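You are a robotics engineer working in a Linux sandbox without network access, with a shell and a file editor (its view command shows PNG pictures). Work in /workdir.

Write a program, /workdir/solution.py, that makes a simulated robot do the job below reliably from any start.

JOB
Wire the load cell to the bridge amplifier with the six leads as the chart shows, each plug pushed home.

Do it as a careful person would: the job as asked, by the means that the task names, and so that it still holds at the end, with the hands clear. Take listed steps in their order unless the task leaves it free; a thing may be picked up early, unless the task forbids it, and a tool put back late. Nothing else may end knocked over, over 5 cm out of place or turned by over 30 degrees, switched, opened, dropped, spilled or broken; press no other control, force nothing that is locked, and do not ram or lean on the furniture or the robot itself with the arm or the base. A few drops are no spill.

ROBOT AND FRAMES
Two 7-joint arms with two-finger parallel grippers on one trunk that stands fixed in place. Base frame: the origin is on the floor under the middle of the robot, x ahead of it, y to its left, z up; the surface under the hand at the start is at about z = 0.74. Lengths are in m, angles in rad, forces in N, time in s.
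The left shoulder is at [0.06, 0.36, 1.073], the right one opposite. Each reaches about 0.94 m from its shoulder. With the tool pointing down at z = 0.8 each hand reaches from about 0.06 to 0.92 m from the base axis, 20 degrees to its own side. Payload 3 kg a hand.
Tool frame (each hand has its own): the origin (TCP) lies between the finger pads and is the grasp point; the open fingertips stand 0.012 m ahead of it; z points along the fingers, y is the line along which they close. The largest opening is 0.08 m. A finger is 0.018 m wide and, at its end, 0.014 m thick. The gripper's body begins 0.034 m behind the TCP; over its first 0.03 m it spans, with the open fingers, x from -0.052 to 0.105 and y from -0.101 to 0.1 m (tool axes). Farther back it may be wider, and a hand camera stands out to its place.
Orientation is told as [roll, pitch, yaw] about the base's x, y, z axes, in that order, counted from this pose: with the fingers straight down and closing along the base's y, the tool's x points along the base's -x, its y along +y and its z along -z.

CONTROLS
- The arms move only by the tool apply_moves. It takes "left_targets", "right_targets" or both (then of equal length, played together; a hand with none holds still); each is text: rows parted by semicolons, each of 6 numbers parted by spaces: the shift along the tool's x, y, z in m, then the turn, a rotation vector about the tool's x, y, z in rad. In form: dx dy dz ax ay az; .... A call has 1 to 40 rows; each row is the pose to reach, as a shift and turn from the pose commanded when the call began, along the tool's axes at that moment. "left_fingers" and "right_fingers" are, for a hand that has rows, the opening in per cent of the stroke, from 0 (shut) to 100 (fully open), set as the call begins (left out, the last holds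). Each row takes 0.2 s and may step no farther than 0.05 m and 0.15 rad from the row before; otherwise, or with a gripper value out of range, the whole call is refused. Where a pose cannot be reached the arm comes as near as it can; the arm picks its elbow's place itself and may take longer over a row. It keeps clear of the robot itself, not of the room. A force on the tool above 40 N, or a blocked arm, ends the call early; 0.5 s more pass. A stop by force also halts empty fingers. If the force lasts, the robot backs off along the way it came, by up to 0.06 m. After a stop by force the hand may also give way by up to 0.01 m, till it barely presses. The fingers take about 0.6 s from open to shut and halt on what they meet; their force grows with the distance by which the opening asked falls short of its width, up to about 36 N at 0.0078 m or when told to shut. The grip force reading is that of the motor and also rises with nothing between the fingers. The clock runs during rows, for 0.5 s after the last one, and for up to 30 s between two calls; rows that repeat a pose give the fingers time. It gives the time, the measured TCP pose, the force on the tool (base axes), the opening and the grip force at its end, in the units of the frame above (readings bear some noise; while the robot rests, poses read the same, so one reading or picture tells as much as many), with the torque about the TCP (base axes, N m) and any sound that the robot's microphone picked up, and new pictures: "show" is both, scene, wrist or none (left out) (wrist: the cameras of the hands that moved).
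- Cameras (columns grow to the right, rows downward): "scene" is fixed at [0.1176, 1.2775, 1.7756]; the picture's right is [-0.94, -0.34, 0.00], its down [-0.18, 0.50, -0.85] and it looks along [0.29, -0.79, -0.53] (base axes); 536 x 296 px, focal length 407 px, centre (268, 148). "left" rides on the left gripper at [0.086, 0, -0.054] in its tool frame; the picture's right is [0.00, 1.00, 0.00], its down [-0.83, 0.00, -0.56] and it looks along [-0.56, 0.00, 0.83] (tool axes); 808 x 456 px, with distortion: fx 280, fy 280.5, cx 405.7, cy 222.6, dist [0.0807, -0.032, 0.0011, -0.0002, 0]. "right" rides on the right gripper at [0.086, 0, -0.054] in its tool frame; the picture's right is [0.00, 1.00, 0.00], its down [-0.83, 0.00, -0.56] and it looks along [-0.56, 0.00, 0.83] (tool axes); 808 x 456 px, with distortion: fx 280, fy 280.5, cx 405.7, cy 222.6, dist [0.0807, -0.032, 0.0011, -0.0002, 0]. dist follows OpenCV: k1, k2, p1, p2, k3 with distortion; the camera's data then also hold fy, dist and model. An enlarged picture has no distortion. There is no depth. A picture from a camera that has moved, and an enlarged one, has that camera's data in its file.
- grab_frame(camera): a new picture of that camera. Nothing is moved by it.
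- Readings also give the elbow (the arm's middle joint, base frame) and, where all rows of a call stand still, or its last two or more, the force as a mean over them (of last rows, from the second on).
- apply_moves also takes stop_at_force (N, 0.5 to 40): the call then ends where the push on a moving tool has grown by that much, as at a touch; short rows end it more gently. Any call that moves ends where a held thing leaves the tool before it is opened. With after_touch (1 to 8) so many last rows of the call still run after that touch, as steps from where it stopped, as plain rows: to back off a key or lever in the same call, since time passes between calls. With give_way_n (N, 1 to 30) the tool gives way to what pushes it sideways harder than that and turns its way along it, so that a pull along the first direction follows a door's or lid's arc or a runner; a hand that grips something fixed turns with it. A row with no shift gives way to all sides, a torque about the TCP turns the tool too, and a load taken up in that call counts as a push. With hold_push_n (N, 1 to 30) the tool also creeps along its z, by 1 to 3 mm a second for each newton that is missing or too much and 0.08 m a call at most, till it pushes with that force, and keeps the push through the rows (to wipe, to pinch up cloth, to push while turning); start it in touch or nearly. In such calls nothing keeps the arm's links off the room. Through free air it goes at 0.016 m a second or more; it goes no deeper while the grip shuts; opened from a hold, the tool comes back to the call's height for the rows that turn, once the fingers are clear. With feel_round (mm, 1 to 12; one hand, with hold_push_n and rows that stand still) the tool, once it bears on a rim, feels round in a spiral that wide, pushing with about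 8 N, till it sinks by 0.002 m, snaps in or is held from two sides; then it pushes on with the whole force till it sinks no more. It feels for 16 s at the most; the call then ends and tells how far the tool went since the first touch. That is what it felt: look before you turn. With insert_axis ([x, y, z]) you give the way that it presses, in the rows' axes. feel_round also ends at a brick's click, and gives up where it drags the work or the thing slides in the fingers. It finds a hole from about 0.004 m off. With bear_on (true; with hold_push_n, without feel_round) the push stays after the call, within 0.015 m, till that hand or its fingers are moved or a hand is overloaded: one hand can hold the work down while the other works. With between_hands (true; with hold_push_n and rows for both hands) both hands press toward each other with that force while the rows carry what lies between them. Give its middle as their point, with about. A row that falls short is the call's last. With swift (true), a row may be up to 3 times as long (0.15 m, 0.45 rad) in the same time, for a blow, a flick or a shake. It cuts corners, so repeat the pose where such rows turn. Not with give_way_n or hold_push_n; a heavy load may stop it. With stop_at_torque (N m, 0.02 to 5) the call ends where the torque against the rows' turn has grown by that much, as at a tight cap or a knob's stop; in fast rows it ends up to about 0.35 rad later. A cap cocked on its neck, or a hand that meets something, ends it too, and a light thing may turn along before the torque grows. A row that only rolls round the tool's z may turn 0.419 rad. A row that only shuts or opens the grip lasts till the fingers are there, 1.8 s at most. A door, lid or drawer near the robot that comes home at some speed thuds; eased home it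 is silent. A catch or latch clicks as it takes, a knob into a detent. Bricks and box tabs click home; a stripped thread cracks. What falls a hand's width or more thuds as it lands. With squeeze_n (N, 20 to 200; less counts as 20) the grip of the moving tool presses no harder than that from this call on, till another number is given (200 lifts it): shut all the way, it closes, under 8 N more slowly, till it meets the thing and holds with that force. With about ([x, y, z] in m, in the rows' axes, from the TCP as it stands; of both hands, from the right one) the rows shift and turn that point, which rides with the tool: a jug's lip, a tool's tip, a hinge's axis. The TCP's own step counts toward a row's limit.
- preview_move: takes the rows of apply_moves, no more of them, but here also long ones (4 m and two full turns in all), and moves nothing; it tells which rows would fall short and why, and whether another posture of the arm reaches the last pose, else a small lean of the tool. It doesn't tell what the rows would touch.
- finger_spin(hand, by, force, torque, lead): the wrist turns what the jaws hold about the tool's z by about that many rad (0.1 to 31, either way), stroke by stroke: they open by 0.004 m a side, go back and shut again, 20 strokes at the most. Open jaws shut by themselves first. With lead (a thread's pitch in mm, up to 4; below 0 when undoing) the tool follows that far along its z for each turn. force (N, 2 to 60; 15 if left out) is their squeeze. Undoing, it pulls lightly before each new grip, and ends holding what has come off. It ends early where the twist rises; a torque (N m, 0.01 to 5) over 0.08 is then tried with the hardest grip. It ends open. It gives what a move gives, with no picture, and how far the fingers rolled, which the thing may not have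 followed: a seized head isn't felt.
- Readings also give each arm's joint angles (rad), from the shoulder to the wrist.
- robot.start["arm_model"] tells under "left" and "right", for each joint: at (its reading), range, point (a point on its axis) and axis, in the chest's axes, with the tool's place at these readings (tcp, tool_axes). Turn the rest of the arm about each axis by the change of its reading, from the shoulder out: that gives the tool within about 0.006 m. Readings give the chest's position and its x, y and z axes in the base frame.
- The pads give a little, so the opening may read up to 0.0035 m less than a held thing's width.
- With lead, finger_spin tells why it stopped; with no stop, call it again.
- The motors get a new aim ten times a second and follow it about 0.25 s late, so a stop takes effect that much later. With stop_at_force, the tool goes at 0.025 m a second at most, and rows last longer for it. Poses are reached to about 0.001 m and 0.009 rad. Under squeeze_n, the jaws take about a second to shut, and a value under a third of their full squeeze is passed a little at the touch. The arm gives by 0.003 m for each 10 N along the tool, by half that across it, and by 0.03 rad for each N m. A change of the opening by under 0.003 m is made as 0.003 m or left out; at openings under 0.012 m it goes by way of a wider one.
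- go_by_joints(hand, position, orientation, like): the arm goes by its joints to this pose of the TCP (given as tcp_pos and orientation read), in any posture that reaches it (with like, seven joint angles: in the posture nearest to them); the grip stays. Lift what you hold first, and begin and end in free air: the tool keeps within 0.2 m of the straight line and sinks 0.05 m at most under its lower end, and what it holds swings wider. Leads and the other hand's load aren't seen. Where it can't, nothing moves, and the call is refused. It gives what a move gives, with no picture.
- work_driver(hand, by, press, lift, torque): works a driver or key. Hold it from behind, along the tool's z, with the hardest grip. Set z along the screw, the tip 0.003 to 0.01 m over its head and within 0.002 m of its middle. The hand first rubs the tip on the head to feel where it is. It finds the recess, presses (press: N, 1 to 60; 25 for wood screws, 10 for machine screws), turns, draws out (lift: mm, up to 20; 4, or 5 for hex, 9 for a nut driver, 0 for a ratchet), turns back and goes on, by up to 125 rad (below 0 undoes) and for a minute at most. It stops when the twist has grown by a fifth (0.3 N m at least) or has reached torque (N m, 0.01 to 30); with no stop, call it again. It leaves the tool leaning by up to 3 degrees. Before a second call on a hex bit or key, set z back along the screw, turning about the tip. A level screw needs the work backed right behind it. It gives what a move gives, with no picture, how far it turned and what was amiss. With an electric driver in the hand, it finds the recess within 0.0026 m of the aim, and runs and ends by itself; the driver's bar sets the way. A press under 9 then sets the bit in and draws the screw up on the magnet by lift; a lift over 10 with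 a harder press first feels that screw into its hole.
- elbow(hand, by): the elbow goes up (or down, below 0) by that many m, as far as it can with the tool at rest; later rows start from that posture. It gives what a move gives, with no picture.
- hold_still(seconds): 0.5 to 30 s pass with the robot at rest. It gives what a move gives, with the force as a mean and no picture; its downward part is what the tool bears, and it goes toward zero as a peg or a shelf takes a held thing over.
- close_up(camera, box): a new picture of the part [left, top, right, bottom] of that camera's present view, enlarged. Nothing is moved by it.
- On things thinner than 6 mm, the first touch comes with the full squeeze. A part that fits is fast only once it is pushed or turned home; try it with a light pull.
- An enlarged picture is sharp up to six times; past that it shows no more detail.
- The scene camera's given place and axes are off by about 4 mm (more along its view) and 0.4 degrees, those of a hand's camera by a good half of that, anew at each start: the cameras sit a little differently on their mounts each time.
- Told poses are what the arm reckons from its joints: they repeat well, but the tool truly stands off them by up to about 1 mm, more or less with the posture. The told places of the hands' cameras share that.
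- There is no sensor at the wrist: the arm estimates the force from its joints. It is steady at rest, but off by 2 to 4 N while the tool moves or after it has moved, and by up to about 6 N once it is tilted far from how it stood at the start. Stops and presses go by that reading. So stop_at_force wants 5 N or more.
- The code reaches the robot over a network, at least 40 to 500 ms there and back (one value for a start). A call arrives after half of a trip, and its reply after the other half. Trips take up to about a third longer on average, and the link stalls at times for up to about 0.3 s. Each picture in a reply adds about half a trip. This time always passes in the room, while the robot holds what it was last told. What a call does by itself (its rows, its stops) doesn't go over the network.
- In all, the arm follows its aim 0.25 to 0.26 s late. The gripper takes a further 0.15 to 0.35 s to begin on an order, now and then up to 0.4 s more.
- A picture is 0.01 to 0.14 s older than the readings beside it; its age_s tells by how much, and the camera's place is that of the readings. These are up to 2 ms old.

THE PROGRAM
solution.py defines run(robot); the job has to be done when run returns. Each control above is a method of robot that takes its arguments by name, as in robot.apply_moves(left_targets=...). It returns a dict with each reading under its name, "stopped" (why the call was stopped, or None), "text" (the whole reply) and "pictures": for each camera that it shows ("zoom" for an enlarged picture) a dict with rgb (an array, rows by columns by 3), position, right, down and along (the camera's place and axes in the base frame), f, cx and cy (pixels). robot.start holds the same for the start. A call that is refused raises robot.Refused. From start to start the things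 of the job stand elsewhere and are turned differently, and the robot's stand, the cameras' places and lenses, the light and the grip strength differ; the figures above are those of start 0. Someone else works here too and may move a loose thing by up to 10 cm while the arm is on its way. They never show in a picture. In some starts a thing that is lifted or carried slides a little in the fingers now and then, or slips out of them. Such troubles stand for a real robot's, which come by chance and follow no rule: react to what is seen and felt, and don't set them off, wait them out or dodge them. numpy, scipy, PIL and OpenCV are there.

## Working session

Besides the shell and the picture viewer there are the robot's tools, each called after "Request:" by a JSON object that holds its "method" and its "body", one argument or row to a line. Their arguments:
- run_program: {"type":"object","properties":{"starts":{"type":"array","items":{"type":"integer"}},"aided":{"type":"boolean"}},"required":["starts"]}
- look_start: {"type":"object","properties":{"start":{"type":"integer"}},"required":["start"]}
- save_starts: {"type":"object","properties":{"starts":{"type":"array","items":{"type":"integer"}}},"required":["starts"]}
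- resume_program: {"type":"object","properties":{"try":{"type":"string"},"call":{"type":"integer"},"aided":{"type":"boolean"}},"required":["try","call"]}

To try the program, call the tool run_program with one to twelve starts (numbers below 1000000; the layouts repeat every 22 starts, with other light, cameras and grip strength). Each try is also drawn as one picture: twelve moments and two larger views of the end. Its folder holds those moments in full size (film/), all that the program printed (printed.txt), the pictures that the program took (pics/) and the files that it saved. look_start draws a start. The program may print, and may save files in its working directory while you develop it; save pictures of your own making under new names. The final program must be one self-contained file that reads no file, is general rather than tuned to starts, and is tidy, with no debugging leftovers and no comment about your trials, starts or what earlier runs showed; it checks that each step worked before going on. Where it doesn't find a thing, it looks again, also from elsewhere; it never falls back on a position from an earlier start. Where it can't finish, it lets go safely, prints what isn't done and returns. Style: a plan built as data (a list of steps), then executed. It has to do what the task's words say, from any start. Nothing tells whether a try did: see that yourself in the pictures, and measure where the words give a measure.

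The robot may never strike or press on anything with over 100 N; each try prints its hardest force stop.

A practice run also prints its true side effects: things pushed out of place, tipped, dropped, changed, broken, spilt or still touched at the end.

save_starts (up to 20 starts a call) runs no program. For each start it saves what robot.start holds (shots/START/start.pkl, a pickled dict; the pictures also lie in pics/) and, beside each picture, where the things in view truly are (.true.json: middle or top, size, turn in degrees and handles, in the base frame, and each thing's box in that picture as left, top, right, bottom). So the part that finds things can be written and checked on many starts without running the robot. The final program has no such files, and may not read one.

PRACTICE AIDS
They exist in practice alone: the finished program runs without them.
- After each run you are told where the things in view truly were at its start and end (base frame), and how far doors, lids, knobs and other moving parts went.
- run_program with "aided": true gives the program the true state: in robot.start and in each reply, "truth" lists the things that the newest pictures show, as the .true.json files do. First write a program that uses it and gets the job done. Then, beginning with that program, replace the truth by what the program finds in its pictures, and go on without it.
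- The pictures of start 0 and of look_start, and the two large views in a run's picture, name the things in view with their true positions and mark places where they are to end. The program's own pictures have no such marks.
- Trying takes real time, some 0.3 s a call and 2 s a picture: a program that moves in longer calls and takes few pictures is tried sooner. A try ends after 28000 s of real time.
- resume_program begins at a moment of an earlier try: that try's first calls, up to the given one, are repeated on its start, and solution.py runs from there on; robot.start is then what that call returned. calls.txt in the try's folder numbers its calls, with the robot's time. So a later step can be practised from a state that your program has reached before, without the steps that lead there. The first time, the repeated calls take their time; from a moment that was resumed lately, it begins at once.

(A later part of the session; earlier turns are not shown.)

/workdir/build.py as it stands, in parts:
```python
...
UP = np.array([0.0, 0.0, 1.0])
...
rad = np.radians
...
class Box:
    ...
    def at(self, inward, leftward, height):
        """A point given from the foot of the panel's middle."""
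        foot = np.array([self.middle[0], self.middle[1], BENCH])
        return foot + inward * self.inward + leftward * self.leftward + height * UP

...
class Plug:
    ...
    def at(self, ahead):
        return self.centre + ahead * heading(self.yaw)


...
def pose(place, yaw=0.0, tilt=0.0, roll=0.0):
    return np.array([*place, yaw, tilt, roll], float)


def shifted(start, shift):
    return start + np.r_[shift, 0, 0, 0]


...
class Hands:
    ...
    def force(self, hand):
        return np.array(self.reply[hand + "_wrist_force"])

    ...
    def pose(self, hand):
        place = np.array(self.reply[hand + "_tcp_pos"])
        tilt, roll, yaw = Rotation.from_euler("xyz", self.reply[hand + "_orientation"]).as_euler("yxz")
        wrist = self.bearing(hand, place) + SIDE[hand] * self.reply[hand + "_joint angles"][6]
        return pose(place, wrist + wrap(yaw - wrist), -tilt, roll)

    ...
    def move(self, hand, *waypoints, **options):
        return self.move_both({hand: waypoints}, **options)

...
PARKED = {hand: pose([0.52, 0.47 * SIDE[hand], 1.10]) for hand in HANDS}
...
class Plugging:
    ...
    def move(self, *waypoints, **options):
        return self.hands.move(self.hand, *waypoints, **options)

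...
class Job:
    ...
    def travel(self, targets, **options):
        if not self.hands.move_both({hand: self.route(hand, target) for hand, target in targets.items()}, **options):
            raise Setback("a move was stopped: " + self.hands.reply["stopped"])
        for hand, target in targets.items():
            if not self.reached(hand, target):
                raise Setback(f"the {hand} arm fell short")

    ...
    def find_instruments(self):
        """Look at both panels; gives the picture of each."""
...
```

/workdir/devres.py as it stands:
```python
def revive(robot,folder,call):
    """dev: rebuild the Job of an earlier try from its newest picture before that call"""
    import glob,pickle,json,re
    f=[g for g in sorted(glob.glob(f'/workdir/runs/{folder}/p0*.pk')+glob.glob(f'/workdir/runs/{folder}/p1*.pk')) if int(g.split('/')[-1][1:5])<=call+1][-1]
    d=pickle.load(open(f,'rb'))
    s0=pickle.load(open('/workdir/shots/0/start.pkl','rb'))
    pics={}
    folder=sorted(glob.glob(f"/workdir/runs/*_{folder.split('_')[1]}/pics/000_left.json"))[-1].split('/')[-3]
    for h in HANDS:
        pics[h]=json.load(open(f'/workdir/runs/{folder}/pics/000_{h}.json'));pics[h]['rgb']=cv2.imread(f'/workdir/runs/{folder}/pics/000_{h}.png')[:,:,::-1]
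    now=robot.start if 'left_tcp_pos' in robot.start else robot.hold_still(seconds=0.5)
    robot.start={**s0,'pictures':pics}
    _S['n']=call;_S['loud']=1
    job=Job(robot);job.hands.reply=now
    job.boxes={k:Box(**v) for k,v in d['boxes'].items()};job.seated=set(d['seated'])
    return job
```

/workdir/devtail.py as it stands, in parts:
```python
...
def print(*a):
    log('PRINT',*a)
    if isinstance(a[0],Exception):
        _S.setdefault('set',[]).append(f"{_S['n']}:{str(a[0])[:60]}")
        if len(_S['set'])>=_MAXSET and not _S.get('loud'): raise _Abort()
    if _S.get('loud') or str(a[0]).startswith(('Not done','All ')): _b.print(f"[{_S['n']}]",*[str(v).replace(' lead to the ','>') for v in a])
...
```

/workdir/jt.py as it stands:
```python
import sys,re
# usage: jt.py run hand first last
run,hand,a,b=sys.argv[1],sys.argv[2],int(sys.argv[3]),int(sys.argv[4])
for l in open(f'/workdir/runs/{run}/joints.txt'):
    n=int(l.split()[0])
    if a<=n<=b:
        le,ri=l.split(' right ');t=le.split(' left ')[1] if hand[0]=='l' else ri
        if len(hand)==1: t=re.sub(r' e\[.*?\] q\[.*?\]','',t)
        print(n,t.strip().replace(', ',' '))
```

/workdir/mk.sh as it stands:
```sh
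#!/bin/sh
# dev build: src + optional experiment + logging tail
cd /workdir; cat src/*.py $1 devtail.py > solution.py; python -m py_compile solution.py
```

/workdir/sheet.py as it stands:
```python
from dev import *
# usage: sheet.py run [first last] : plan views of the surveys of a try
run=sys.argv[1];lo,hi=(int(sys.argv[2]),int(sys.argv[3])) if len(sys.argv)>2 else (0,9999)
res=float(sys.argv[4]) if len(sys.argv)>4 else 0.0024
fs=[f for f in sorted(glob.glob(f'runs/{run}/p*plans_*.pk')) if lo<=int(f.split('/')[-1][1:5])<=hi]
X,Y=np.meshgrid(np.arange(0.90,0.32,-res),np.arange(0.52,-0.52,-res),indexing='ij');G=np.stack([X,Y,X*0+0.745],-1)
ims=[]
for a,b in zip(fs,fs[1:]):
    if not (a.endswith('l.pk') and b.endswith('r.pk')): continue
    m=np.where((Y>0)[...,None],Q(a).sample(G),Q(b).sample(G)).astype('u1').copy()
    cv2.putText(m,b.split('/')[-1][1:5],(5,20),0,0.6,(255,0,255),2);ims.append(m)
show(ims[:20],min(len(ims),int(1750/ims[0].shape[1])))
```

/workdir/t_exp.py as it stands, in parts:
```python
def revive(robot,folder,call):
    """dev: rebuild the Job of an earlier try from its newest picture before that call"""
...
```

Request:
{"method": "run_program", "body": {
  "starts": [110,112,116,119,120,122,123,125,130,131,127,113],
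  "aided": true
}}

```text
start 110: the program ran to its end; ended at 1100 s after 501 calls; force stops 0; side effects: none; picture: runs/054_start110/film.png
truly, at the start (base frame, m): red lead middle [0.766, 0.161, 0.742]; red plug middle [0.667, 0.263, 0.746], turned 41.0 degrees; red plug middle [0.705, 0.289, 0.746], turned -150.0 degrees; blue lead middle [0.507, -0.464, 0.742]; blue plug middle [0.511, -0.322, 0.746], turned 7.0 degrees; blue plug middle [0.557, -0.331, 0.746], turned 165.0 degrees; green lead middle [0.547, -0.172, 0.743]; green plug middle [0.506, -0.036, 0.746], turned 9.0 degrees; green plug middle [0.551, -0.032, 0.746], turned 8.0 degrees; white lead middle [0.683, -0.475, 0.742]; white plug middle [0.645, -0.338, 0.746], turned -178.0 degrees; white plug middle [0.691, -0.333, 0.746], turned -180.0 degrees; yellow lead middle [0.593, 0.114, 0.742]; yellow plug middle [0.553, 0.25, 0.746], turned 169.0 degrees; yellow plug middle [0.598, 0.256, 0.746], turned 15.0 degrees; black lead middle [0.607, -0.149, 0.742]
truly, at the end (base frame, m): red lead middle [0.617, 0.022, 0.759]; red plug middle [0.737, 0.164, 0.78], turned -95.0 degrees; red plug middle [0.736, -0.11, 0.78], turned -83.0 degrees; blue lead middle [0.627, -0.03, 0.757]; blue plug middle [0.738, 0.127, 0.78], turned -80.0 degrees; blue plug middle [0.74, -0.184, 0.78], turned -78.0 degrees; green lead middle [0.663, -0.097, 0.757]; green plug middle [0.739, 0.09, 0.78], turned -80.0 degrees; green plug middle [0.743, -0.258, 0.78], turned -87.0 degrees; white lead middle [0.641, -0.124, 0.757]; white plug middle [0.739, 0.053, 0.78], turned -72.0 degrees; white plug middle [0.745, -0.294, 0.78], turned -44.0 degrees; yellow lead middle [0.65, -0.111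, 0.766]; yellow plug middle [0.74, 0.016, 0.78], turned -86.0 degrees; yellow plug middle [0.741, -0.221, 0.78], turned -86.0 degrees; black lead middle [0.606, -0.083, 0.751]
[500] All twelve plugs are home.
12 seated 12 0 None

start 112: the program ran to its end; ended at 947 s after 430 calls; force stops 0; side effects: none; picture: runs/054_start112/film.png
truly, at the start (base frame, m): red lead middle [0.674, 0.193, 0.742]; red plug middle [0.64, 0.331, 0.746], turned 26.0 degrees; red plug middle [0.686, 0.335, 0.746], turned -179.0 degrees; blue lead middle [0.546, -0.29, 0.742]; blue plug middle [0.544, -0.149, 0.746], turned 10.0 degrees; blue plug middle [0.589, -0.155, 0.746], turned 168.0 degrees; green lead middle [0.663, -0.084, 0.742]; green plug middle [0.62, 0.051, 0.746], turned -176.0 degrees; green plug middle [0.666, 0.058, 0.746], turned -177.0 degrees; white lead middle [0.651, -0.378, 0.742]; white plug middle [0.619, -0.24, 0.746], turned 180.0 degrees; white plug middle [0.665, -0.237, 0.746], turned 178.0 degrees; yellow lead middle [0.505, 0.222, 0.742]; yellow plug middle [0.437, 0.347, 0.746], turned -173.0 degrees; yellow plug middle [0.481, 0.362, 0.746], turned 25.0 degrees; black lead middle [0.481, -0.077, 0.742]
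truly, at the end (base frame, m): red lead middle [0.609, 0.093, 0.755]; red plug middle [0.708, 0.242, 0.78], turned -87.0 degrees; red plug middle [0.741, -0.025, 0.78], turned 59.0 degrees; blue lead middle [0.612, 0.044, 0.756]; blue plug middle [0.71, 0.205, 0.78], turned -84.0 degrees; blue plug middle [0.74, -0.099, 0.78], turned 80.0 degrees; green lead middle [0.623, -0.007, 0.754]; green plug middle [0.712, 0.168, 0.78], turned -85.0 degrees; green plug middle [0.739, -0.173, 0.78], turned 80.0 degrees; white lead middle [0.624, -0.046, 0.756]; white plug middle [0.715, 0.131, 0.78], turned -84.0 degrees; white plug middle [0.738, -0.21, 0.78], turned 84.0 degrees; yellow lead middle [0.601, -0.025, 0.758]; yellow plug middle [0.716, 0.094, 0.78], turned 92.0 degrees; yellow plug middle [0.74, -0.136, 0.78], turned -67.0 degrees; black lead middle [0.596, -0.004, 0.754]
[430] All twelve plugs are home.
12 seated 12 0 None

start 116: the program ran to its end; ended at 938 s after 449 calls; force stops 0; side effects: none; picture: runs/054_start116/film.png
truly, at the start (base frame, m): red lead middle [0.71, 0.202, 0.742]; red plug middle [0.701, 0.315, 0.746], turned 145.0 degrees; red plug middle [0.742, 0.337, 0.746], turned -153.0 degrees; blue lead middle [0.688, -0.255, 0.742]; blue plug middle [0.651, -0.119, 0.746], turned 25.0 degrees; blue plug middle [0.697, -0.114, 0.746], turned -177.0 degrees; green lead middle [0.736, -0.047, 0.742]; green plug middle [0.667, 0.077, 0.746], turned -164.0 degrees; green plug middle [0.71, 0.092, 0.746], turned 169.0 degrees; white lead middle [0.754, -0.485, 0.742]; white plug middle [0.737, -0.344, 0.746], turned 174.0 degrees; white plug middle [0.783, -0.346, 0.746], turned 172.0 degrees; yellow lead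 middle [0.555, 0.28, 0.742]; yellow plug middle [0.593, 0.416, 0.746], turned 143.0 degrees; yellow plug middle [0.635, 0.397, 0.746], turned -19.0 degrees; black lead middle [0.54, -0.056, 0.742]
truly, at the end (base frame, m): red lead middle [0.681, 0.101, 0.76]; red plug middle [0.786, 0.208, 0.78], turned -88.0 degrees; red plug middle [0.792, -0.052, 0.78], turned 87.0 degrees; blue lead middle [0.686, 0.014, 0.76]; blue plug middle [0.794, -0.126, 0.78], turned -86.0 degrees; blue plug middle [0.787, 0.171, 0.78], turned -86.0 degrees; green lead middle [0.697, -0.032, 0.757]; green plug middle [0.794, -0.2, 0.78], turned 87.0 degrees; green plug middle [0.788, 0.134, 0.78], turned 92.0 degrees; white lead middle [0.686, -0.072, 0.758]; white plug middle [0.789, 0.097, 0.78], turned -80.0 degrees; white plug middle [0.794, -0.237, 0.78], turned -82.0 degrees; yellow lead middle [0.679, -0.036, 0.77]; yellow plug middle [0.79, 0.06, 0.78], turned 92.0 degrees; yellow plug middle [0.793, -0.163, 0.779], turned 88.0 degrees; black lead middle [0.657, -0.038, 0.755]
[449] All twelve plugs are home.
12 seated 12 0 None

start 119: the program ran to its end; ended at 1194 s after 533 calls; force stops 3, the hardest at 40 N; side effects: none; picture: runs/054_start119/film.png
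truly, at the start (base frame, m): red lead middle [0.685, 0.271, 0.742]; red plug middle [0.725, 0.408, 0.746], turned -5.0 degrees; red plug middle [0.766, 0.387, 0.746], turned 151.0 degrees; blue lead middle [0.449, -0.44, 0.742]; blue plug middle [0.511, -0.312, 0.746], turned -16.0 degrees; blue plug middle [0.549, -0.338, 0.746], turned 142.0 degrees; green lead middle [0.699, -0.146, 0.742]; green plug middle [0.639, -0.018, 0.746], turned -167.0 degrees; green plug middle [0.683, -0.005, 0.746], turned -167.0 degrees; white lead middle [0.643, -0.403, 0.742]; white plug middle [0.622, -0.263, 0.746], turned 175.0 degrees; white plug middle [0.668, -0.263, 0.746], turned 174.0 degrees; yellow lead middle [0.554, 0.25, 0.742]; yellow plug middle [0.585, 0.389, 0.746], turned 146.0 degrees; yellow plug middle [0.628, 0.372, 0.746], turned -16.0 degrees; black lead middle [0.536, -0.205, 0.742]
truly, at the end (base frame, m): red lead middle [0.609, 0.037, 0.754]; red plug middle [0.741, 0.157, 0.78], turned -88.0 degrees; red plug middle [0.722, -0.093, 0.78], turned 82.0 degrees; blue lead middle [0.65, -0.012, 0.76]; blue plug middle [0.741, 0.12, 0.78], turned -40.0 degrees; blue plug middle [0.714, -0.167, 0.78], turned 53.0 degrees; green lead middle [0.653, -0.1, 0.771]; green plug middle [0.741, 0.083, 0.78], turned 90.0 degrees; green plug middle [0.708, -0.241, 0.78], turned 84.0 degrees; white lead middle [0.616, -0.108, 0.754]; white plug middle [0.742, 0.046, 0.78], turned -88.0 degrees; white plug middle [0.704, -0.277, 0.78], turned -93.0 degrees; yellow lead middle [0.6, -0.086, 0.756]; yellow plug middle [0.742, 0.009, 0.78], turned -89.0 degrees; yellow plug middle [0.712, -0.204, 0.78], turned -92.0 degrees; black lead middle [0.596, -0.085,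 0.754]
[533] All twelve plugs are home.
12 seated 12 0 ['66:the amplifier is still in the way']

start 120: the program ran to its end; ended at 1088 s after 513 calls; force stops 2, the hardest at 40 N; side effects: none; picture: runs/054_start120/film.png
truly, at the start (base frame, m): red lead middle [0.575, 0.152, 0.743]; red plug middle [0.564, 0.293, 0.746], turned -3.0 degrees; red plug middle [0.611, 0.289, 0.746], turned 0.0 degrees; blue lead middle [0.634, -0.349, 0.742]; blue plug middle [0.54, -0.243, 0.746], turned 35.0 degrees; blue plug middle [0.579, -0.218, 0.746], turned -151.0 degrees; green lead middle [0.682, -0.053, 0.742]; green plug middle [0.631, 0.079, 0.746], turned -174.0 degrees; green plug middle [0.676, 0.088, 0.746], turned -176.0 degrees; white lead middle [0.72, -0.366, 0.742]; white plug middle [0.644, -0.246, 0.746], turned -162.0 degrees; white plug middle [0.687, -0.228, 0.746], turned -163.0 degrees; yellow lead middle [0.545, 0.169, 0.744]; yellow plug middle [0.452, 0.278, 0.746], turned -149.0 degrees; yellow plug middle [0.493, 0.298, 0.746], turned -151.0 degrees; black lead middle [0.545, -0.138, 0.742]
truly, at the end (base frame, m): red lead middle [0.605, 0.048, 0.759]; red plug middle [0.695, 0.201, 0.78], turned -78.0 degrees; red plug middle [0.746, -0.067, 0.78], turned -87.0 degrees; blue lead middle [0.611, -0.003, 0.758]; blue plug middle [0.703, 0.165, 0.78], turned -77.0 degrees; blue plug middle [0.746, -0.141, 0.78], turned -85.0 degrees; green lead middle [0.627, -0.052, 0.755]; green plug middle [0.709, 0.129, 0.78], turned -79.0 degrees; green plug middle [0.746, -0.215, 0.78], turned -84.0 degrees; white lead middle [0.627, -0.09, 0.757]; white plug middle [0.715, 0.092, 0.78], turned -77.0 degrees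; white plug middle [0.746, -0.252, 0.78], turned -70.0 degrees; yellow lead middle [0.479, 0.105, 0.75]; yellow plug middle [0.426, -0.02, 0.747], turned 153.0 degrees; yellow plug middle [0.4, -0.001, 0.746], turned 128.0 degrees; black lead middle [0.622, -0.009, 0.755]
ABORT
10 seated 10 0 ['408:the yellow lead is not where it was seen', '423:the yellow lead is not where it was seen', '439:the yellow lead is not where it was seen', '474:the fingers did not close on the yellow lead alone', '486:the fingers did not close on the yellow lead alone', '499:the fingers did not close on the yellow lead alone', '512:the fingers did not close on the yellow lead alone']

start 122: the program ran to its end; ended at 1481 s after 592 calls; force stops 8, the hardest at 61 N; side effects: none; picture: runs/054_start122/film.png
truly, at the start (base frame, m): red lead middle [0.68, 0.246, 0.742]; red plug middle [0.718, 0.343, 0.746], turned 99.0 degrees; red plug middle [0.762, 0.356, 0.746], turned -167.0 degrees; blue lead middle [0.508, -0.306, 0.742]; blue plug middle [0.528, -0.166, 0.746], turned 2.0 degrees; blue plug middle [0.572, -0.18, 0.746], turned 159.0 degrees; green lead middle [0.593, -0.039, 0.742]; green plug middle [0.621, 0.1, 0.746], turned 156.0 degrees; green plug middle [0.664, 0.084, 0.746], turned 154.0 degrees; white lead middle [0.669, -0.417, 0.742]; white plug middle [0.687, -0.277, 0.746], turned 159.0 degrees; white plug middle [0.731, -0.29, 0.746], turned 158.0 degrees; yellow lead middle [0.541, 0.219, 0.742]; yellow plug middle [0.446, 0.324, 0.746], turned -161.0 degrees; yellow plug middle [0.485, 0.349, 0.746], turned 39.0 degrees; black lead middle [0.406, -0.095, 0.742]
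truly, at the end (base frame, m): red lead middle [0.628, 0.103, 0.757]; red plug middle [0.742, -0.027, 0.78], turned -97.0 degrees; red plug middle [0.693, 0.236, 0.78], turned 105.0 degrees; blue lead middle [0.605, 0.036, 0.755]; blue plug middle [0.703, 0.2, 0.78], turned -69.0 degrees; blue plug middle [0.735, -0.1, 0.78], turned 73.0 degrees; green lead middle [0.613, -0.011, 0.754]; green plug middle [0.712, 0.164, 0.78], turned 90.0 degrees; green plug middle [0.726, -0.174, 0.78], turned 70.0 degrees; white lead middle [0.617, -0.047, 0.754]; white plug middle [0.722, 0.129, 0.78], turned -69.0 degrees; white plug middle [0.723, -0.211, 0.78], turned 81.0 degrees; yellow lead middle [0.603, -0.019, 0.758]; yellow plug middle [0.73, 0.093, 0.78], turned 104.0 degrees; yellow plug middle [0.73, -0.137, 0.78], turned 85.0 degrees; black lead middle [0.605, -0.011, 0.758]
[592] All twelve plugs are home.
12 seated 12 0 ['47:the red lead still runs under the cell', '87:the red lead still runs under the cell', '129:the red lead still runs under the cell', '137:there is no room to draw out the red lead', '153:the amplifier is still in the way']

start 123: the program ran to its end; ended at 1105 s after 501 calls; force stops 0; side effects: none; picture: runs/054_start123/film.png
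truly, at the start (base frame, m): red lead middle [0.804, 0.209, 0.742]; red plug middle [0.716, 0.32, 0.746], turned 38.0 degrees; red plug middle [0.757, 0.342, 0.746], turned 31.0 degrees; blue lead middle [0.693, -0.47, 0.742]; blue plug middle [0.611, -0.355, 0.746], turned 43.0 degrees; blue plug middle [0.652, -0.334, 0.746], turned -158.0 degrees; green lead middle [0.657, -0.123, 0.742]; green plug middle [0.683, 0.016, 0.746], turned 156.0 degrees; green plug middle [0.726, 0.0, 0.746], turned 154.0 degrees; white lead middle [0.663, -0.392, 0.745]; white plug middle [0.658, -0.252, 0.746], turned 127.0 degrees; white plug middle [0.704, -0.258, 0.746], turned 171.0 degrees; yellow lead middle [0.673, 0.174, 0.742]; yellow plug middle [0.612, 0.302, 0.746], turned -176.0 degrees; yellow plug middle [0.656, 0.315, 0.746], turned 22.0 degrees; black lead middle [0.41, -0.163, 0.742]
truly, at the end (base frame, m): red lead middle [0.631, 0.011, 0.757]; red plug middle [0.749, -0.13, 0.78], turned 93.0 degrees; red plug middle [0.745, 0.142, 0.78], turned 93.0 degrees; blue lead middle [0.637, -0.052, 0.755]; blue plug middle [0.745, 0.105, 0.78], turned -85.0 degrees; blue plug middle [0.752, -0.204, 0.78], turned 85.0 degrees; green lead middle [0.65, -0.108, 0.754]; green plug middle [0.747, 0.068, 0.78], turned 89.0 degrees; green plug middle [0.753, -0.277, 0.78], turned -82.0 degrees; white lead middle [0.649, -0.144, 0.755]; white plug middle [0.748, 0.031, 0.78], turned -86.0 degrees; white plug middle [0.755, -0.314, 0.78], turned -85.0 degrees; yellow lead middle [0.64, -0.123, 0.76]; yellow plug middle [0.752, -0.241, 0.78], turned -77.0 degrees; yellow plug middle [0.75, -0.006, 0.78], turned -86.0 degrees; black lead middle [0.616, -0.113, 0.754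]
[501] All twelve plugs are home.
12 seated 12 0 None

start 125: the program ran to its end; ended at 1218 s after 541 calls; force stops 1, the hardest at 84 N; side effects: none; picture: runs/054_start125/film.png
truly, at the start (base frame, m): red lead middle [0.667, 0.253, 0.742]; red plug middle [0.623, 0.388, 0.746], turned 28.0 degrees; red plug middle [0.669, 0.395, 0.746], turned -175.0 degrees; blue lead middle [0.622, -0.348, 0.742]; blue plug middle [0.536, -0.236, 0.746], turned 47.0 degrees; blue plug middle [0.577, -0.214, 0.746], turned -155.0 degrees; green lead middle [0.694, -0.118, 0.742]; green plug middle [0.616, 0.001, 0.746], turned -160.0 degrees; green plug middle [0.658, 0.019, 0.746], turned -161.0 degrees; white lead middle [0.792, -0.451, 0.742]; white plug middle [0.705, -0.339, 0.746], turned -155.0 degrees; white plug middle [0.746, -0.317, 0.746], turned -157.0 degrees; yellow lead middle [0.456, 0.15, 0.742]; yellow plug middle [0.507, 0.282, 0.746], turned 138.0 degrees; yellow plug middle [0.547, 0.259, 0.746], turned -25.0 degrees; black lead middle [0.573, -0.063, 0.742]
truly, at the end (base frame, m): red lead middle [0.594, 0.044, 0.759]; red plug middle [0.692, 0.19, 0.78], turned -82.0 degrees; red plug middle [0.739, -0.059, 0.78], turned 90.0 degrees; blue lead middle [0.602, -0.005, 0.757]; blue plug middle [0.697, 0.153, 0.78], turned -76.0 degrees; blue plug middle [0.74, -0.133, 0.78], turned -84.0 degrees; green lead middle [0.613, -0.061, 0.761]; green plug middle [0.701, 0.116, 0.78], turned -80.0 degrees; green plug middle [0.741, -0.207, 0.78], turned 92.0 degrees; white lead middle [0.616, -0.093, 0.756]; white plug middle [0.705, 0.079, 0.78], turned -82.0 degrees; white plug middle [0.743, -0.244, 0.78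], turned -87.0 degrees; yellow lead middle [0.598, -0.078, 0.756]; yellow plug middle [0.71, 0.043, 0.78], turned -81.0 degrees; yellow plug middle [0.741, -0.17, 0.78], turned -86.0 degrees; black lead middle [0.593, -0.056, 0.753]
[540] All twelve plugs are home.
12 seated 12 0 None

start 130: the program ran to its end; ended at 1161 s after 465 calls; force stops 0; side effects: none; picture: runs/054_start130/film.png
truly, at the start (base frame, m): red lead middle [0.767, 0.082, 0.742]; red plug middle [0.669, 0.185, 0.746], turned -152.0 degrees; red plug middle [0.707, 0.21, 0.746], turned -149.0 degrees; blue lead middle [0.602, -0.387, 0.742]; blue plug middle [0.546, -0.256, 0.746], turned 33.0 degrees; blue plug middle [0.591, -0.245, 0.746], turned -169.0 degrees; green lead middle [0.732, -0.122, 0.742]; green plug middle [0.696, 0.015, 0.746], turned -179.0 degrees; green plug middle [0.742, 0.019, 0.746], turned 179.0 degrees; white lead middle [0.698, -0.419, 0.742]; white plug middle [0.663, -0.282, 0.746], turned -179.0 degrees; white plug middle [0.709, -0.278, 0.746], turned 180.0 degrees; yellow lead middle [0.598, 0.161, 0.742]; yellow plug middle [0.503, 0.265, 0.746], turned -159.0 degrees; yellow plug middle [0.541, 0.291, 0.746], turned 39.0 degrees; black lead middle [0.597, -0.113, 0.742]
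truly, at the end (base frame, m): red lead middle [0.665, 0.029, 0.757]; red plug middle [0.788, 0.154, 0.78], turned -82.0 degrees; red plug middle [0.789, -0.107, 0.78], turned -95.0 degrees; blue lead middle [0.665, -0.028, 0.758]; blue plug middle [0.788, 0.117, 0.78], turned -85.0 degrees; blue plug middle [0.776, -0.18, 0.78], turned -98.0 degrees; green lead middle [0.672, -0.078, 0.754]; green plug middle [0.789, 0.08, 0.78], turned 88.0 degrees; green plug middle [0.765, -0.253, 0.78], turned -95.0 degrees; white lead middle [0.669, -0.117, 0.754]; white plug middle [0.789, 0.043, 0.78], turned -80.0 degrees; white plug middle [0.76, -0.29, 0.78], turned -89.0 degrees; yellow lead middle [0.654, -0.094, 0.757]; yellow plug middle [0.789, 0.006, 0.78], turned 91.0 degrees; yellow plug middle [0.771, -0.217, 0.78], turned -91.0 degrees; black lead middle [0.652, -0.08, 0.754]
[465] All twelve plugs are home.
12 seated 12 0 None

start 131: the program ran to its end; ended at 1256 s after 582 calls; force stops 1, the hardest at 46 N; side effects: none; picture: runs/054_start131/film.png
truly, at the start (base frame, m): red lead middle [0.79, 0.085, 0.742]; red plug middle [0.742, 0.218, 0.746], turned 16.0 degrees; red plug middle [0.788, 0.226, 0.746], turned -176.0 degrees; blue lead middle [0.552, -0.339, 0.742]; blue plug middle [0.505, -0.206, 0.746], turned 29.0 degrees; blue plug middle [0.551, -0.197, 0.746], turned -173.0 degrees; green lead middle [0.657, -0.162, 0.742]; green plug middle [0.626, -0.023, 0.746], turned 177.0 degrees; green plug middle [0.672, -0.02, 0.746], turned 174.0 degrees; white lead middle [0.645, -0.443, 0.743]; white plug middle [0.626, -0.303, 0.746], turned -172.0 degrees; white plug middle [0.672, -0.304, 0.746], turned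 167.0 degrees; yellow lead middle [0.468, 0.131, 0.742]; yellow plug middle [0.506, 0.268, 0.746], turned 143.0 degrees; yellow plug middle [0.548, 0.248, 0.746], turned -19.0 degrees; black lead middle [0.63, -0.283, 0.743]
truly, at the end (base frame, m): red lead middle [0.604, -0.076, 0.76]; red plug middle [0.735, -0.175, 0.78], turned 83.0 degrees; red plug middle [0.695, 0.082, 0.78], turned 100.0 degrees; blue lead middle [0.597, -0.115, 0.758]; blue plug middle [0.703, 0.046, 0.78], turned -76.0 degrees; blue plug middle [0.724, -0.248, 0.78], turned -96.0 degrees; green lead middle [0.604, -0.164, 0.759]; green plug middle [0.71, 0.01, 0.78], turned 100.0 degrees; green plug middle [0.715, -0.321, 0.78], turned 82.0 degrees; white lead middle [0.608, -0.188, 0.757]; white plug middle [0.71, -0.358, 0.78], turned 83.0 degrees; white plug middle [0.718, -0.026, 0.78], turned 105.0 degrees; yellow lead middle [0.612, -0.165, 0.76]; yellow plug middle [0.719, -0.284, 0.78], turned -97.0 degrees; yellow plug middle [0.726, -0.063, 0.78], turned 98.0 degrees; black lead middle [0.599, -0.148, 0.752]
[582] All twelve plugs are home.
12 seated 12 0 ['62:the amplifier is still in the way', '293:the white lead did not come up freely']

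start 127: the program ran to its end; ended at 1082 s after 483 calls; force stops 0; side effects: none; picture: runs/054_start127/film.png
truly, at the start (base frame, m): red lead middle [0.697, 0.223, 0.742]; red plug middle [0.68, 0.359, 0.746], turned 53.0 degrees; red plug middle [0.726, 0.365, 0.746], turned -174.0 degrees; blue lead middle [0.645, -0.25, 0.743]; blue plug middle [0.606, -0.113, 0.746], turned 34.0 degrees; blue plug middle [0.652, -0.108, 0.746], turned -112.0 degrees; green lead middle [0.69, -0.1, 0.742]; green plug middle [0.636, -0.028, 0.746], turned -156.0 degrees; green plug middle [0.677, -0.007, 0.746], turned -158.0 degrees; white lead middle [0.749, -0.343, 0.742]; white plug middle [0.648, -0.243, 0.746], turned -80.0 degrees; white plug middle [0.685, -0.216, 0.746], turned -152.0 degrees; yellow lead middle [0.489, 0.149, 0.742]; yellow plug middle [0.539, 0.282, 0.746], turned 138.0 degrees; yellow plug middle [0.579, 0.259, 0.746], turned -24.0 degrees; black lead middle [0.525, -0.157, 0.742]
truly, at the end (base frame, m): red lead middle [0.668, 0.068, 0.774]; red plug middle [0.722, 0.209, 0.78], turned 91.0 degrees; red plug middle [0.751, -0.046, 0.78], turned 87.0 degrees; blue lead middle [0.622, 0.019, 0.753]; blue plug middle [0.725, 0.172, 0.78], turned -83.0 degrees; blue plug middle [0.748, -0.12, 0.78], turned 48.0 degrees; green lead middle [0.636, -0.042, 0.763]; green plug middle [0.728, 0.135, 0.78], turned 94.0 degrees; green plug middle [0.745, -0.194, 0.78], turned 85.0 degrees; white lead middle [0.63, -0.069, 0.755]; white plug middle [0.731, 0.098, 0.78], turned -11.0 degrees; white plug middle [0.744, -0.231, 0.78], turned -92.0 degrees; yellow lead middle [0.613, -0.052, 0.757]; yellow plug middle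 [0.734, 0.062, 0.78], turned 91.0 degrees; yellow plug middle [0.746, -0.157, 0.78], turned -87.0 degrees; black lead middle [0.609, -0.041, 0.756]
[483] All twelve plugs are home.
12 seated 12 0 None

start 113: the program ran to its end; ended at 1417 s after 591 calls; force stops 3, the hardest at 40 N; side effects: none; picture: runs/054_start113/film.png
truly, at the start (base frame, m): red lead middle [0.819, 0.136, 0.742]; red plug middle [0.748, 0.258, 0.746], turned 23.0 degrees; red plug middle [0.791, 0.275, 0.746], turned -163.0 degrees; blue lead middle [0.57, -0.404, 0.742]; blue plug middle [0.504, -0.279, 0.746], turned 162.0 degrees; blue plug middle [0.547, -0.264, 0.746], turned 9.0 degrees; green lead middle [0.697, -0.157, 0.742]; green plug middle [0.639, -0.027, 0.746], turned -168.0 degrees; green plug middle [0.684, -0.015, 0.746], turned -166.0 degrees; white lead middle [0.696, -0.382, 0.742]; white plug middle [0.609, -0.27, 0.746], turned -155.0 degrees; white plug middle [0.649, -0.248, 0.746], turned -157.0 degrees; yellow lead middle [0.636, 0.208, 0.742]; yellow plug middle [0.567, 0.324, 0.746], turned -153.0 degrees; yellow plug middle [0.605, 0.349, 0.746], turned 38.0 degrees; black lead middle [0.533, -0.183, 0.742]
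truly, at the end (base frame, m): red lead middle [0.605, -0.015, 0.757]; red plug middle [0.707, 0.13, 0.78], turned -71.0 degrees; red plug middle [0.746, -0.129, 0.78], turned -93.0 degrees; blue lead middle [0.613, -0.061, 0.756]; blue plug middle [0.716, 0.094, 0.78], turned -75.0 degrees; blue plug middle [0.74, -0.203, 0.78], turned -93.0 degrees; green lead middle [0.621, -0.112, 0.759]; green plug middle [0.724, 0.058, 0.78], turned 101.0 degrees; green plug middle [0.734, -0.276, 0.78], turned 81.0 degrees; white lead middle [0.625, -0.148, 0.754]; white plug middle [0.731, 0.022, 0.78], turned -74.0 degrees; white plug middle [0.732, -0.313, 0.78], turned -85.0 degrees; yellow lead middle [0.628, -0.128, 0.76]; yellow plug middle [0.737, -0.24, 0.78], turned 83.0 degrees; yellow plug middle [0.739, -0.014, 0.78], turned 97.0 degrees; black lead middle [0.612, -0.105, 0.754]
[591] All twelve plugs are home.
12 seated 12 0 ['105:the amplifier is still in the way']
```

```bash
cd /workdir; for k in 119 122 125 131 113 120; do echo == $k; grep -n -B2 -A2 "passed its limit" runs/054_start$k/log.txt | sed 's/(the readings.*//' | cut -c1-170; done
```

```text
== 119
6-[50 94s] order ['white', 'black', 'blue', 'red', 'yellow', 'green']
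7-[50 94s] push back amplifier 0.0435 0.1509
8:[54 111s]    ! stopped in row 9 (right hand): the force on the tool passed its limit at 40 N 
9-[54 111s] pushed [-2.4  0.5 -1.1]
10-[58 115s] box amplifier [0.0053 0.0023 0.0001] -2.7598
11-[58 115s] push back amplifier 0.0322 0.1516
12:[62 130s]    ! stopped in row 6 (right hand): the force on the tool passed its limit at 40 N 
13-[62 130s] pushed [-3.9 -1.3  0.1]
14-[66 134s] box amplifier [ 0.0029  0.001  -0.0001] -1.6431
--
17-[72 146s] inspect 0 0 0 0
18-[72 146s] push back amplifier 0.027 0.1512
19:[76 161s]    ! stopped in row 7 (right hand): the force on the tool passed its limit at 40 N 
20-[76 161s] pushed [-2.2  0.5 -1.8]
21-[81 170s] box amplifier [ 0.0042  0.0021 -0.0001] -1.8026
== 122
1-[12 16s] order ['green', 'blue', 'white', 'black', 'red', 'yellow']
2-[15 20s] draw out [<red 0.719,0.340 108d s0.57>, <red 0.763,0.353 110d s0.56>] <left 0.719,0.340 -72d/0 cost 1.00 tail 0.00 back> [0.3889 0.5433] [0.3889 0.5433] [ 0.07
3:[29 51s]    ! stopped in row 15 (right hand): the force on the tool passed its limit at 40 N 
4-[29 51s] drawn False [ 0.3064 -0.1894  0.0005 -0.0043 -0.003  -0.003 ] [ 1.4  0.2 -0.6] [-11.6  -7.8   6.7]
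5:[30 54s]    ! stopped in row 8 (right hand): the force on the tool passed its limit at 40 N 
6-[47 82s] order ['green', 'blue', 'white', 'black', 'red', 'yellow']
7-[47 82s] PRINT the red lead still runs under the cell
8-[52 94s] inspect 0 0 0 0
9-[55 98s] draw out [<red 0.708,0.344 112d s0.58>, <red 0.763,0.353 109d s0.56>] <left 0.708,0.344 -68d/0 cost 2.50 tail 0.00 back> [0.3891 0.5433] [0.3891 0.5433] [0.076
10:[69 130s]    ! stopped in row 15 (right hand): the force on the tool passed its limit at 40 N 
11-[69 130s] drawn False [ 0.2962 -0.185  -0.0002 -0.0003  0.003   0.002 ] [ 0.5 -0.3  0.8] [-12.8  -6.4   5.7]
12-[87 162s] order ['green', 'blue', 'white', 'black', 'red', 'yellow']
--
14-[92 173s] inspect 0 0 0 0
15-[95 178s] draw out [<red 0.697,0.352 115d s0.56>, <red 0.764,0.352 107d s0.56>] <left 0.697,0.352 -65d/0 cost 1.00 tail 0.00 back> [0.3998 0.5623] [0.3894 0.543 ] [0.0
16:[108 207s]    ! stopped in row 13 (right hand): the force on the tool passed its limit at 40 N 
17-[108 207s] drawn False [ 0.2963 -0.2104 -0.0004  0.0007 -0.003   0.    ] [0.2 0.6 0.2] [-11.   -6.4   5.2]
18:[109 208s]    ! stopped in row 2 (right hand): the force on the tool passed its limit at 40 N 
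19-[122 236s] untwist right [ 0.5199 -0.4699  1.1     0.      0.004   0.002 ]
20-[129 246s] order ['green', 'blue', 'white', 'black', 'red', 'yellow']
--
23-[137 262s] PRINT there is no room to draw out the red lead
24-[137 262s] push back amplifier 0.0314 0.1153
25:[141 279s]    ! stopped in row 6 (right hand): the force on the tool passed its limit at 40 N 
26-[141 279s] pushed [1.9 0.1 1.6]
27-[145 284s] box amplifier [0.0033 0.0015 0.0003] -1.9071
28-[145 284s] push back amplifier 0.0241 0.1153
29:[149 301s]    ! stopped in row 5 (right hand): the force on the tool passed its limit at 40 N 
30-[149 301s] pushed [ 2.3 -1.   1.8]
31-[153 306s] box amplifier [0.0029 0.0011 0.0003] -1.6146
--
33-[158 318s] inspect 0 0 0 0
34-[158 318s] push back amplifier 0.0174 0.1153
35:[162 334s]    ! stopped in row 5 (right hand): the force on the tool passed its limit at 61 N 
36-[162 334s] pushed [-2.  -1.   2.4]
37-[166 339s] box amplifier [0.0026 0.0002 0.0003] -1.4761
== 125
9-[87 171s] order ['black', 'blue', 'white', 'yellow', 'red', 'green']
10-[87 171s] push back cell 0.039 0.1191
11:[91 188s]    ! stopped in row 12 (right hand): the force on the tool passed its limit at 84 N 
12-[91 188s] pushed [ 0.6 -0.1 -0.1]
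13-[96 198s] box cell [ 0.008  -0.0025 -0.    ] 4.1574
== 131
13-[67 125s] inspect 0 0 0 0
14-[67 125s] push back amplifier 0.0217 0.1783
15:[71 140s]    ! stopped in row 10 (right hand): the force on the tool passed its limit at 46 N 
16-[71 140s] pushed [ 0.  -2.1  2.1]
17-[76 149s] box amplifier [ 0.0069  0.0025 -0.0002] -3.7968
== 113
8-[89 188s] order ['white', 'black', 'blue', 'yellow', 'green', 'red']
9-[89 188s] push back amplifier 0.0412 0.1503
10:[93 204s]    ! stopped in row 8 (right hand): the force on the tool passed its limit at 40 N 
11-[93 204s] pushed [-0.4 -0.4  1.1]
12-[97 210s] box amplifier [ 0.0046  0.0023 -0.0002] -2.5196
13-[97 210s] push back amplifier 0.0312 0.1508
14:[101 227s]    ! stopped in row 10 (right hand): the force on the tool passed its limit at 40 N 
15-[101 227s] pushed [ 1.2 -0.3  0.4]
16-[105 232s] box amplifier [0.0061 0.0031 0.    ] -3.2511
--
19-[111 247s] inspect 0 0 0 0
20-[111 247s] push back amplifier 0.0187 0.1508
21:[115 263s]    ! stopped in row 6 (right hand): the force on the tool passed its limit at 40 N 
22-[115 263s] pushed [ 1.  -1.1 -0.2]
23-[120 272s] box amplifier [0.0033 0.0017 0.0001] -1.8254
== 120
83-[468 1010s] relocate <right 0.425,-0.014 89d/0 cost 2.72 tail 0.00 back>
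84-[472 1020s]    ! stopped in row 3 (right hand): the force on the tool changed by as much as was asked; the commanded pose now lies on the row's line, as far along as t
85:[473 1022s]    ! stopped in row 1 (right hand): the force on the tool passed its limit at 40 N 
86-[474 1023s] PRINT the fingers did not close on the yellow lead alone
87-[477 1027s] inspect 10 10 10 0
--
101-[506 1076s] landing <yellow 0.428,0.048 0d s0.06>
102-[506 1076s] relocate <right 0.401,0.002 33d/0 cost 4.31 tail 0.00 back>
103:[510 1085s]    ! stopped in row 2 (right hand): the force on the tool passed its limit at 40 N 
104-[512 1088s] PRINT the fingers did not close on the yellow lead alone
105-[512 1088s] real 2041.922 cpu 46.6124
```

```bash
cd /workdir && python jt.py 054_start119 right 51 55; python jt.py 054_start125 right 88 92; python jt.py 054_start122 right 159 163;echo; python jt.py 054_start122 right 26 31; python jt.py 054_start122 left 21 29 | tail -2; echo; python jt.py 048_start9 right 44 48; python jt.py 048_start15 right 78 82; sed -n 2p runs/054_start122/log.txt; python sheet.py 054_start122 0 12
```

```text
51 [0.6841 -0.0932 0.8162] [-0.004 -0.749 0.023] e[0.3259 -0.326 1.259] q[0.009 0.726 0.396 1.861 -1.993 0.428 2.059] f[-1.7 -0.3 0.1] w0.0
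52 [0.6874 -0.0913 0.7763] [-0.005 -0.756 0.023] e[0.3491 -0.3441 1.2241] q[-0.086 0.862 0.515 1.813 -2.115 0.525 2.077] f[-2.7 -0.5 0.3] w0.0
53 [0.6971 -0.0923 0.7751] [0.005 -0.749 0.019] e[0.356 -0.3578 1.212] q[-0.148 0.913 0.581 1.784 -2.114 0.545 2.012] f[-8.4 -0.6 -0.6] w0.0
54 [0.7068 -0.0913 0.7785] [0.005 -0.75 -0.01] e[0.3569 -0.3563 1.2091] q[-0.14 0.92 0.579 1.758 -2.075 0.56 1.995] f[-2.4 0.5 -1.1] w0.0036
55 [0.6884 -0.0925 0.7756] [0.007 -0.752 0.013] e[0.3531 -0.3578 1.218] q[-0.148 0.894 0.583 1.817 -2.131 0.559 2.047] f[-2.1 -0.5 0.2] w0.0
88 [0.6834 -0.0001 0.8169] [0.005 -0.752 0.033] e[0.2449 -0.1311 1.214] q[1.077 0.92 -0.705 1.784 -0.958 -0.08 1.717] f[2.7 1.9 -0.8] w0.0
89 [0.6877 0.0005 0.7749] [-0.007 -0.752 0.042] e[0.2501 -0.115 1.1761] q[1.091 1.052 -0.737 1.719 -0.892 -0.122 1.735] f[1.4 1.0 -2.0] w0.0
90 [0.6959 0.0027 0.7746] [0.0 -0.745 0.038] e[0.26 -0.124 1.1769] q[1.037 1.042 -0.682 1.684 -0.888 -0.096 1.696] f[-8.2 0.7 -1.9] w0.0
91 [0.7102 0.0031 0.7772] [0.003 -0.745 0.066] e[0.2739 -0.1349 1.175] q[0.97 1.044 -0.634 1.635 -0.895 -0.096 1.639] f[0.6 -0.1 -0.1] w0.0
92 [0.6887 0.0009 0.7755] [0.004 -0.745 0.033] e[0.2529 -0.118 1.1779] q[1.073 1.044 -0.716 1.719 -0.874 -0.119 1.707] f[1.2 1.6 -2.0] w0.0
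159 [0.7221 -0.0196 0.8167] [0.002 -0.752 -0.079] e[0.27 -0.151 1.2101] q[0.937 0.922 -0.586 1.691 -0.871 0.052 1.632] f[2.2 -0.5 1.2] w0.0
160 [0.7265 -0.0207 0.7759] [0.002 -0.752 -0.079] e[0.279 -0.1398 1.175] q[0.941 1.038 -0.611 1.623 -0.85 0.014 1.676] f[2.3 0.0 1.3] w0.0
161 [0.7342 -0.0191 0.7752] [0.002 -0.745 -0.082] e[0.2859 -0.1472 1.173] q[0.899 1.04 -0.567 1.588 -0.834 0.042 1.635] f[-8.8 -0.2 1.3] w0.0
162 [0.7388 -0.0183 0.7787] [-0.005 -0.752 -0.052] e[0.288 -0.1491 1.172] q[0.89 1.044 -0.569 1.576 -0.843 0.028 1.618] f[-2.0 -1.0 2.4] w0.0
163 [0.7266 -0.0199 0.7752] [0.007 -0.751 -0.08] e[0.2791 -0.14 1.1739] q[0.939 1.04 -0.609 1.621 -0.84 0.007 1.669] f[2.3 0.2 1.6] w0.0

27 [0.7391 0.1641 0.8974] [0.002 -0.786 0.429] e[0.3059 -0.173 1.1782] q[0.668 0.99 -0.07 1.258 -0.668 0.159 0.846] f[2.3 0.3 1.5] w0.0
28 [0.7395 0.1645 0.8473] [0.0 -0.787 0.429] e[0.3111 -0.1632 1.143] q[0.698 1.1 -0.127 1.192 -0.668 0.108 0.894] f[1.8 0.4 2.2] w0.0
29 [0.7445 0.1655 0.8498] [-0.003 -0.791 0.426] e[0.3121 -0.1631 1.1399] q[0.693 1.112 -0.122 1.164 -0.66 0.126 0.885] f[-11.6 -7.8 6.7] w0.0003
30 [0.7443 0.1655 0.847] [-0.002 -0.785 0.43] e[0.3128 -0.164 1.1381] q[0.686 1.117 -0.11 1.161 -0.658 0.127 0.871] f[0.1 -1.0 1.1] w0.0
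31 [0.5196 -0.4704 1.1001] [0.003 0.001 -0.003] e[0.0631 -0.3639 1.4] q[-0.19 -0.244 -0.044 2.264 -0.009 1.126 -0.225] f[1.1 0.4 -0.1] w0.0
28 [0.6955 0.354 0.773] [-0.003 0.003 -1.256] e[0.3291 0.4141 1.251] q[-0.29 0.749 0.307 1.836 -0.368 0.616 -1.012] f[1.5 -0.7 -0.4] w0.0109
29 [0.6953 0.3539 0.7733] [-0.003 0.003 -1.256] e[0.3281 0.414 1.2511] q[-0.29 0.749 0.307 1.838 -0.368 0.616 -1.012] f[1.4 0.2 -0.6] w0.0109

44 [0.6846 -0.0945 0.8166] [-0.002 -0.7 0.019] e[0.3061 -0.2631 1.264] q[0.393 0.689 -0.061 1.824 -1.789 0.185 2.072] f[3.2 -0.2 0.0] w0.0
45 [0.6888 -0.0928 0.7766] [0.0 -0.7 0.017] e[0.3379 -0.3018 1.234] q[0.138 0.805 0.243 1.773 -1.944 0.342 2.075] f[2.9 0.2 1.4] w0.0
46 [0.6972 -0.0923 0.7753] [0.0 -0.698 0.019] e[0.341 -0.3019 1.229] q[0.136 0.824 0.239 1.744 -1.918 0.335 2.04] f[-3.2 0.2 1.4] w0.0
47 [0.7383 -0.0901 0.775] [0.002 -0.693 -0.183] e[0.351 -0.293 1.206] q[0.155 0.902 0.257 1.613 -1.642 0.469 1.918] f[-9.9 2.5 0.2] w0.0
48 [0.6944 -0.096 0.7768] [-0.002 -0.705 0.012] e[0.3389 -0.301 1.2332] q[0.143 0.81 0.229 1.759 -1.936 0.339 2.072] f[4.6 -1.0 0.7] w0.0
78 [0.6835 0.0008 0.8159] [0.001 -0.704 0.033] e[0.2519 -0.142 1.2228] q[1.011 0.876 -0.604 1.806 -0.775 -0.035 1.48] f[0.8 -0.1 0.3] w0.0
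79 [0.6869 -0.0005 0.7765] [-0.003 -0.694 0.044] e[0.2611 -0.1319 1.192] q[1.004 0.984 -0.609 1.747 -0.747 -0.073 1.496] f[1.1 1.0 -1.6] w0.0
80 [0.6965 0.0019 0.7754] [0.005 -0.696 0.031] e[0.2689 -0.1371 1.1868] q[0.967 0.995 -0.579 1.709 -0.738 -0.056 1.478] f[-7.4 -0.9 -0.1] w0.0
81 [0.7323 0.0008 0.7752] [-0.01 -0.694 0.22] e[0.3103 -0.175 1.174] q[0.74 1.019 -0.4 1.567 -0.812 -0.089 1.253] f[-13.6 -1.6 0.2] w0.0
82 [0.693 0.0002 0.7774] [0.007 -0.705 0.031] e[0.2621 -0.131 1.1882] q[1.005 0.998 -0.618 1.735 -0.709 -0.082 1.477] f[0.3 0.5 0.8] w0.0
[15 20s] draw out [<red 0.719,0.340 108d s0.57>, <red 0.763,0.353 110d s0.56>] <left 0.719,0.340 -72d/0 cost 1.00 tail 0.00 back> [0.3889 0.5433] [0.3889 0.5433] [ 0.0769 -0.0022  0.006 ] 1
```

View /workdir/view/a.png

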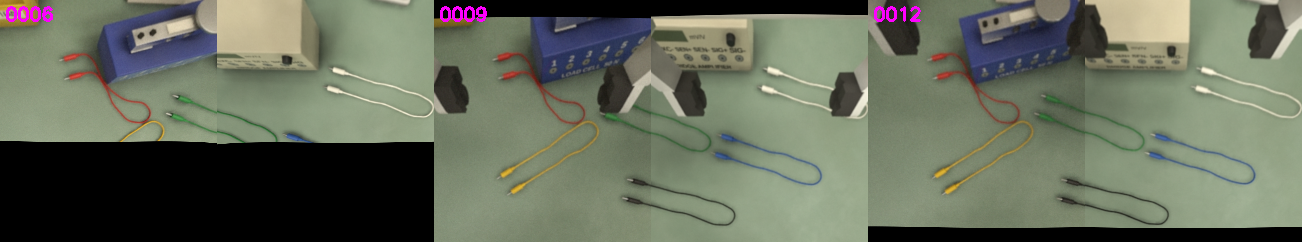

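```bash
cd /workdir && cat devres.py > t_exp.py && cat >> t_exp.py <<'E'
def run(robot):
    job=revive(robot,'054_start119',50);h=job.hands
    # tilt, opening, speed, yaw offset, height
    V=[(43,0,.008,0,.036),(43,0.014,.008,0,.036),(43,0,.003,0,.036),(43,0,.008,0,.06),(50,0,.008,0,.036),(38,0,.008,0,.06),(43,0,.008,6,.06),(43,0,.008,0,.022),(30,0,.008,0,.075),(43,0,.008,0,.036)]
    for i,(tilt,op,sp,yo,ht) in enumerate(V):
        job.find_instruments();b=job.boxes['amplifier'];lw=0.1 if i%2==0 else -0.06
        P=lambda d:pose(b.at(d-0.0146,lw,ht),b.yaw+rad(yo),rad(tilt))
        job.travel({**PARKED,'right':shifted(P(-0.012),0.03*UP)},opening=op)
        h.move('right',P(-0.008),speed=0.02)
        out=[]
        for d,s in ((0.003,0.003),(0.009,sp),(0.015,sp),(0.021,sp)):
            ok=h.move('right',P(d),speed=s,stop_at_force=30)
            out.append(str(h.force('right').round(0))+('' if ok else ' STOP'+h.reply['stopped'][11:18]+h.reply['stopped'].split('(the read')[0][-8:]))
        print(V[i],lw,*out)
E
./mk.sh t_exp.py
```

```text
(no output)
```

Request:
{"method": "resume_program", "body": {
  "try": "054_start119",
  "call": 50
}}

```text
start 119: the program crashed; ended at 121 s after 13 calls; force stops 2, the hardest at 153 N; side effects: none; picture: runs/055_start119/film.png
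truly, at the start (base frame, m): red lead middle [0.685, 0.271, 0.742]; red plug middle [0.725, 0.408, 0.746], turned -5.0 degrees; red plug middle [0.766, 0.387, 0.746], turned 151.0 degrees; blue lead middle [0.449, -0.44, 0.742]; blue plug middle [0.511, -0.312, 0.746], turned -16.0 degrees; blue plug middle [0.549, -0.338, 0.746], turned 142.0 degrees; green lead middle [0.699, -0.146, 0.742]; green plug middle [0.639, -0.018, 0.746], turned -167.0 degrees; green plug middle [0.683, -0.005, 0.746], turned -167.0 degrees; white lead middle [0.643, -0.403, 0.742]; white plug middle [0.622, -0.263, 0.746], turned 175.0 degrees; white plug middle [0.668, -0.263, 0.746], turned 174.0 degrees; yellow lead middle [0.554, 0.25, 0.742]; yellow plug middle [0.585, 0.389, 0.746], turned 146.0 degrees; yellow plug middle [0.628, 0.372, 0.746], turned -16.0 degrees; black lead middle [0.536, -0.205, 0.742]
truly, at the end (base frame, m): red lead middle [0.685, 0.271, 0.742]; red plug middle [0.725, 0.408, 0.746], turned -5.0 degrees; red plug middle [0.766, 0.387, 0.746], turned 151.0 degrees; blue lead middle [0.449, -0.44, 0.742]; blue plug middle [0.511, -0.312, 0.746], turned -16.0 degrees; blue plug middle [0.549, -0.338, 0.746], turned 142.0 degrees; green lead middle [0.516, 0.123, 0.742]; green plug middle [0.708, 0.02, 0.746], turned -93.0 degrees; white lead middle [0.643, -0.403, 0.742]; white plug middle [0.622, -0.263, 0.746], turned 175.0 degrees; white plug middle [0.668, -0.263, 0.746], turned 174.0 degrees; yellow lead middle [0.554, 0.25, 0.742]; yellow plug middle [0.585, 0.389, 0.746], turned 146.0 degrees; yellow plug middle [0.628, 0.372, 0.746], turned -16.0 degrees; black lead middle [0.536, -0.205, 0.742]; bridge amplifier middle [0.768, -0.191, 0.793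], turned -95.0 degrees
[59] (43, 0, 0.008, 0, 0.036) 0.1 [-8. -0.  0.] [-14.   2.  -1.] [-3.  0.  0.] STOProw 3 (at 42 N  [-17.   1.   5.]
0 seated 0 0 None
Traceback (most recent call last):
  File "solution.py", line 1621, in run
    try: _run(_Proxy(robot))
         ~~~~^^^^^^^^^^^^^^^
  File "solution.py", line 1572, in run
    job.travel({**PARKED,'right':shifted(P(-0.012),0.03*UP)},opening=op)
    ~~~~~~~~~~^^^^^^^^^^^^^^^^^^^^^^^^^^^^^^^^^^^^^^^^^^^^^^^^^^^^^^^^^^
  File "solution.py", line 1138, in travel
    raise Setback("a move was stopped: " + self.hands.reply["stopped"])
<run_path>.Setback: a move was stopped: stopped in row 7 (right hand): the force on the tool passed its limit at 153 N (the readings are from after the stop); the commanded pose is now the measured one
```

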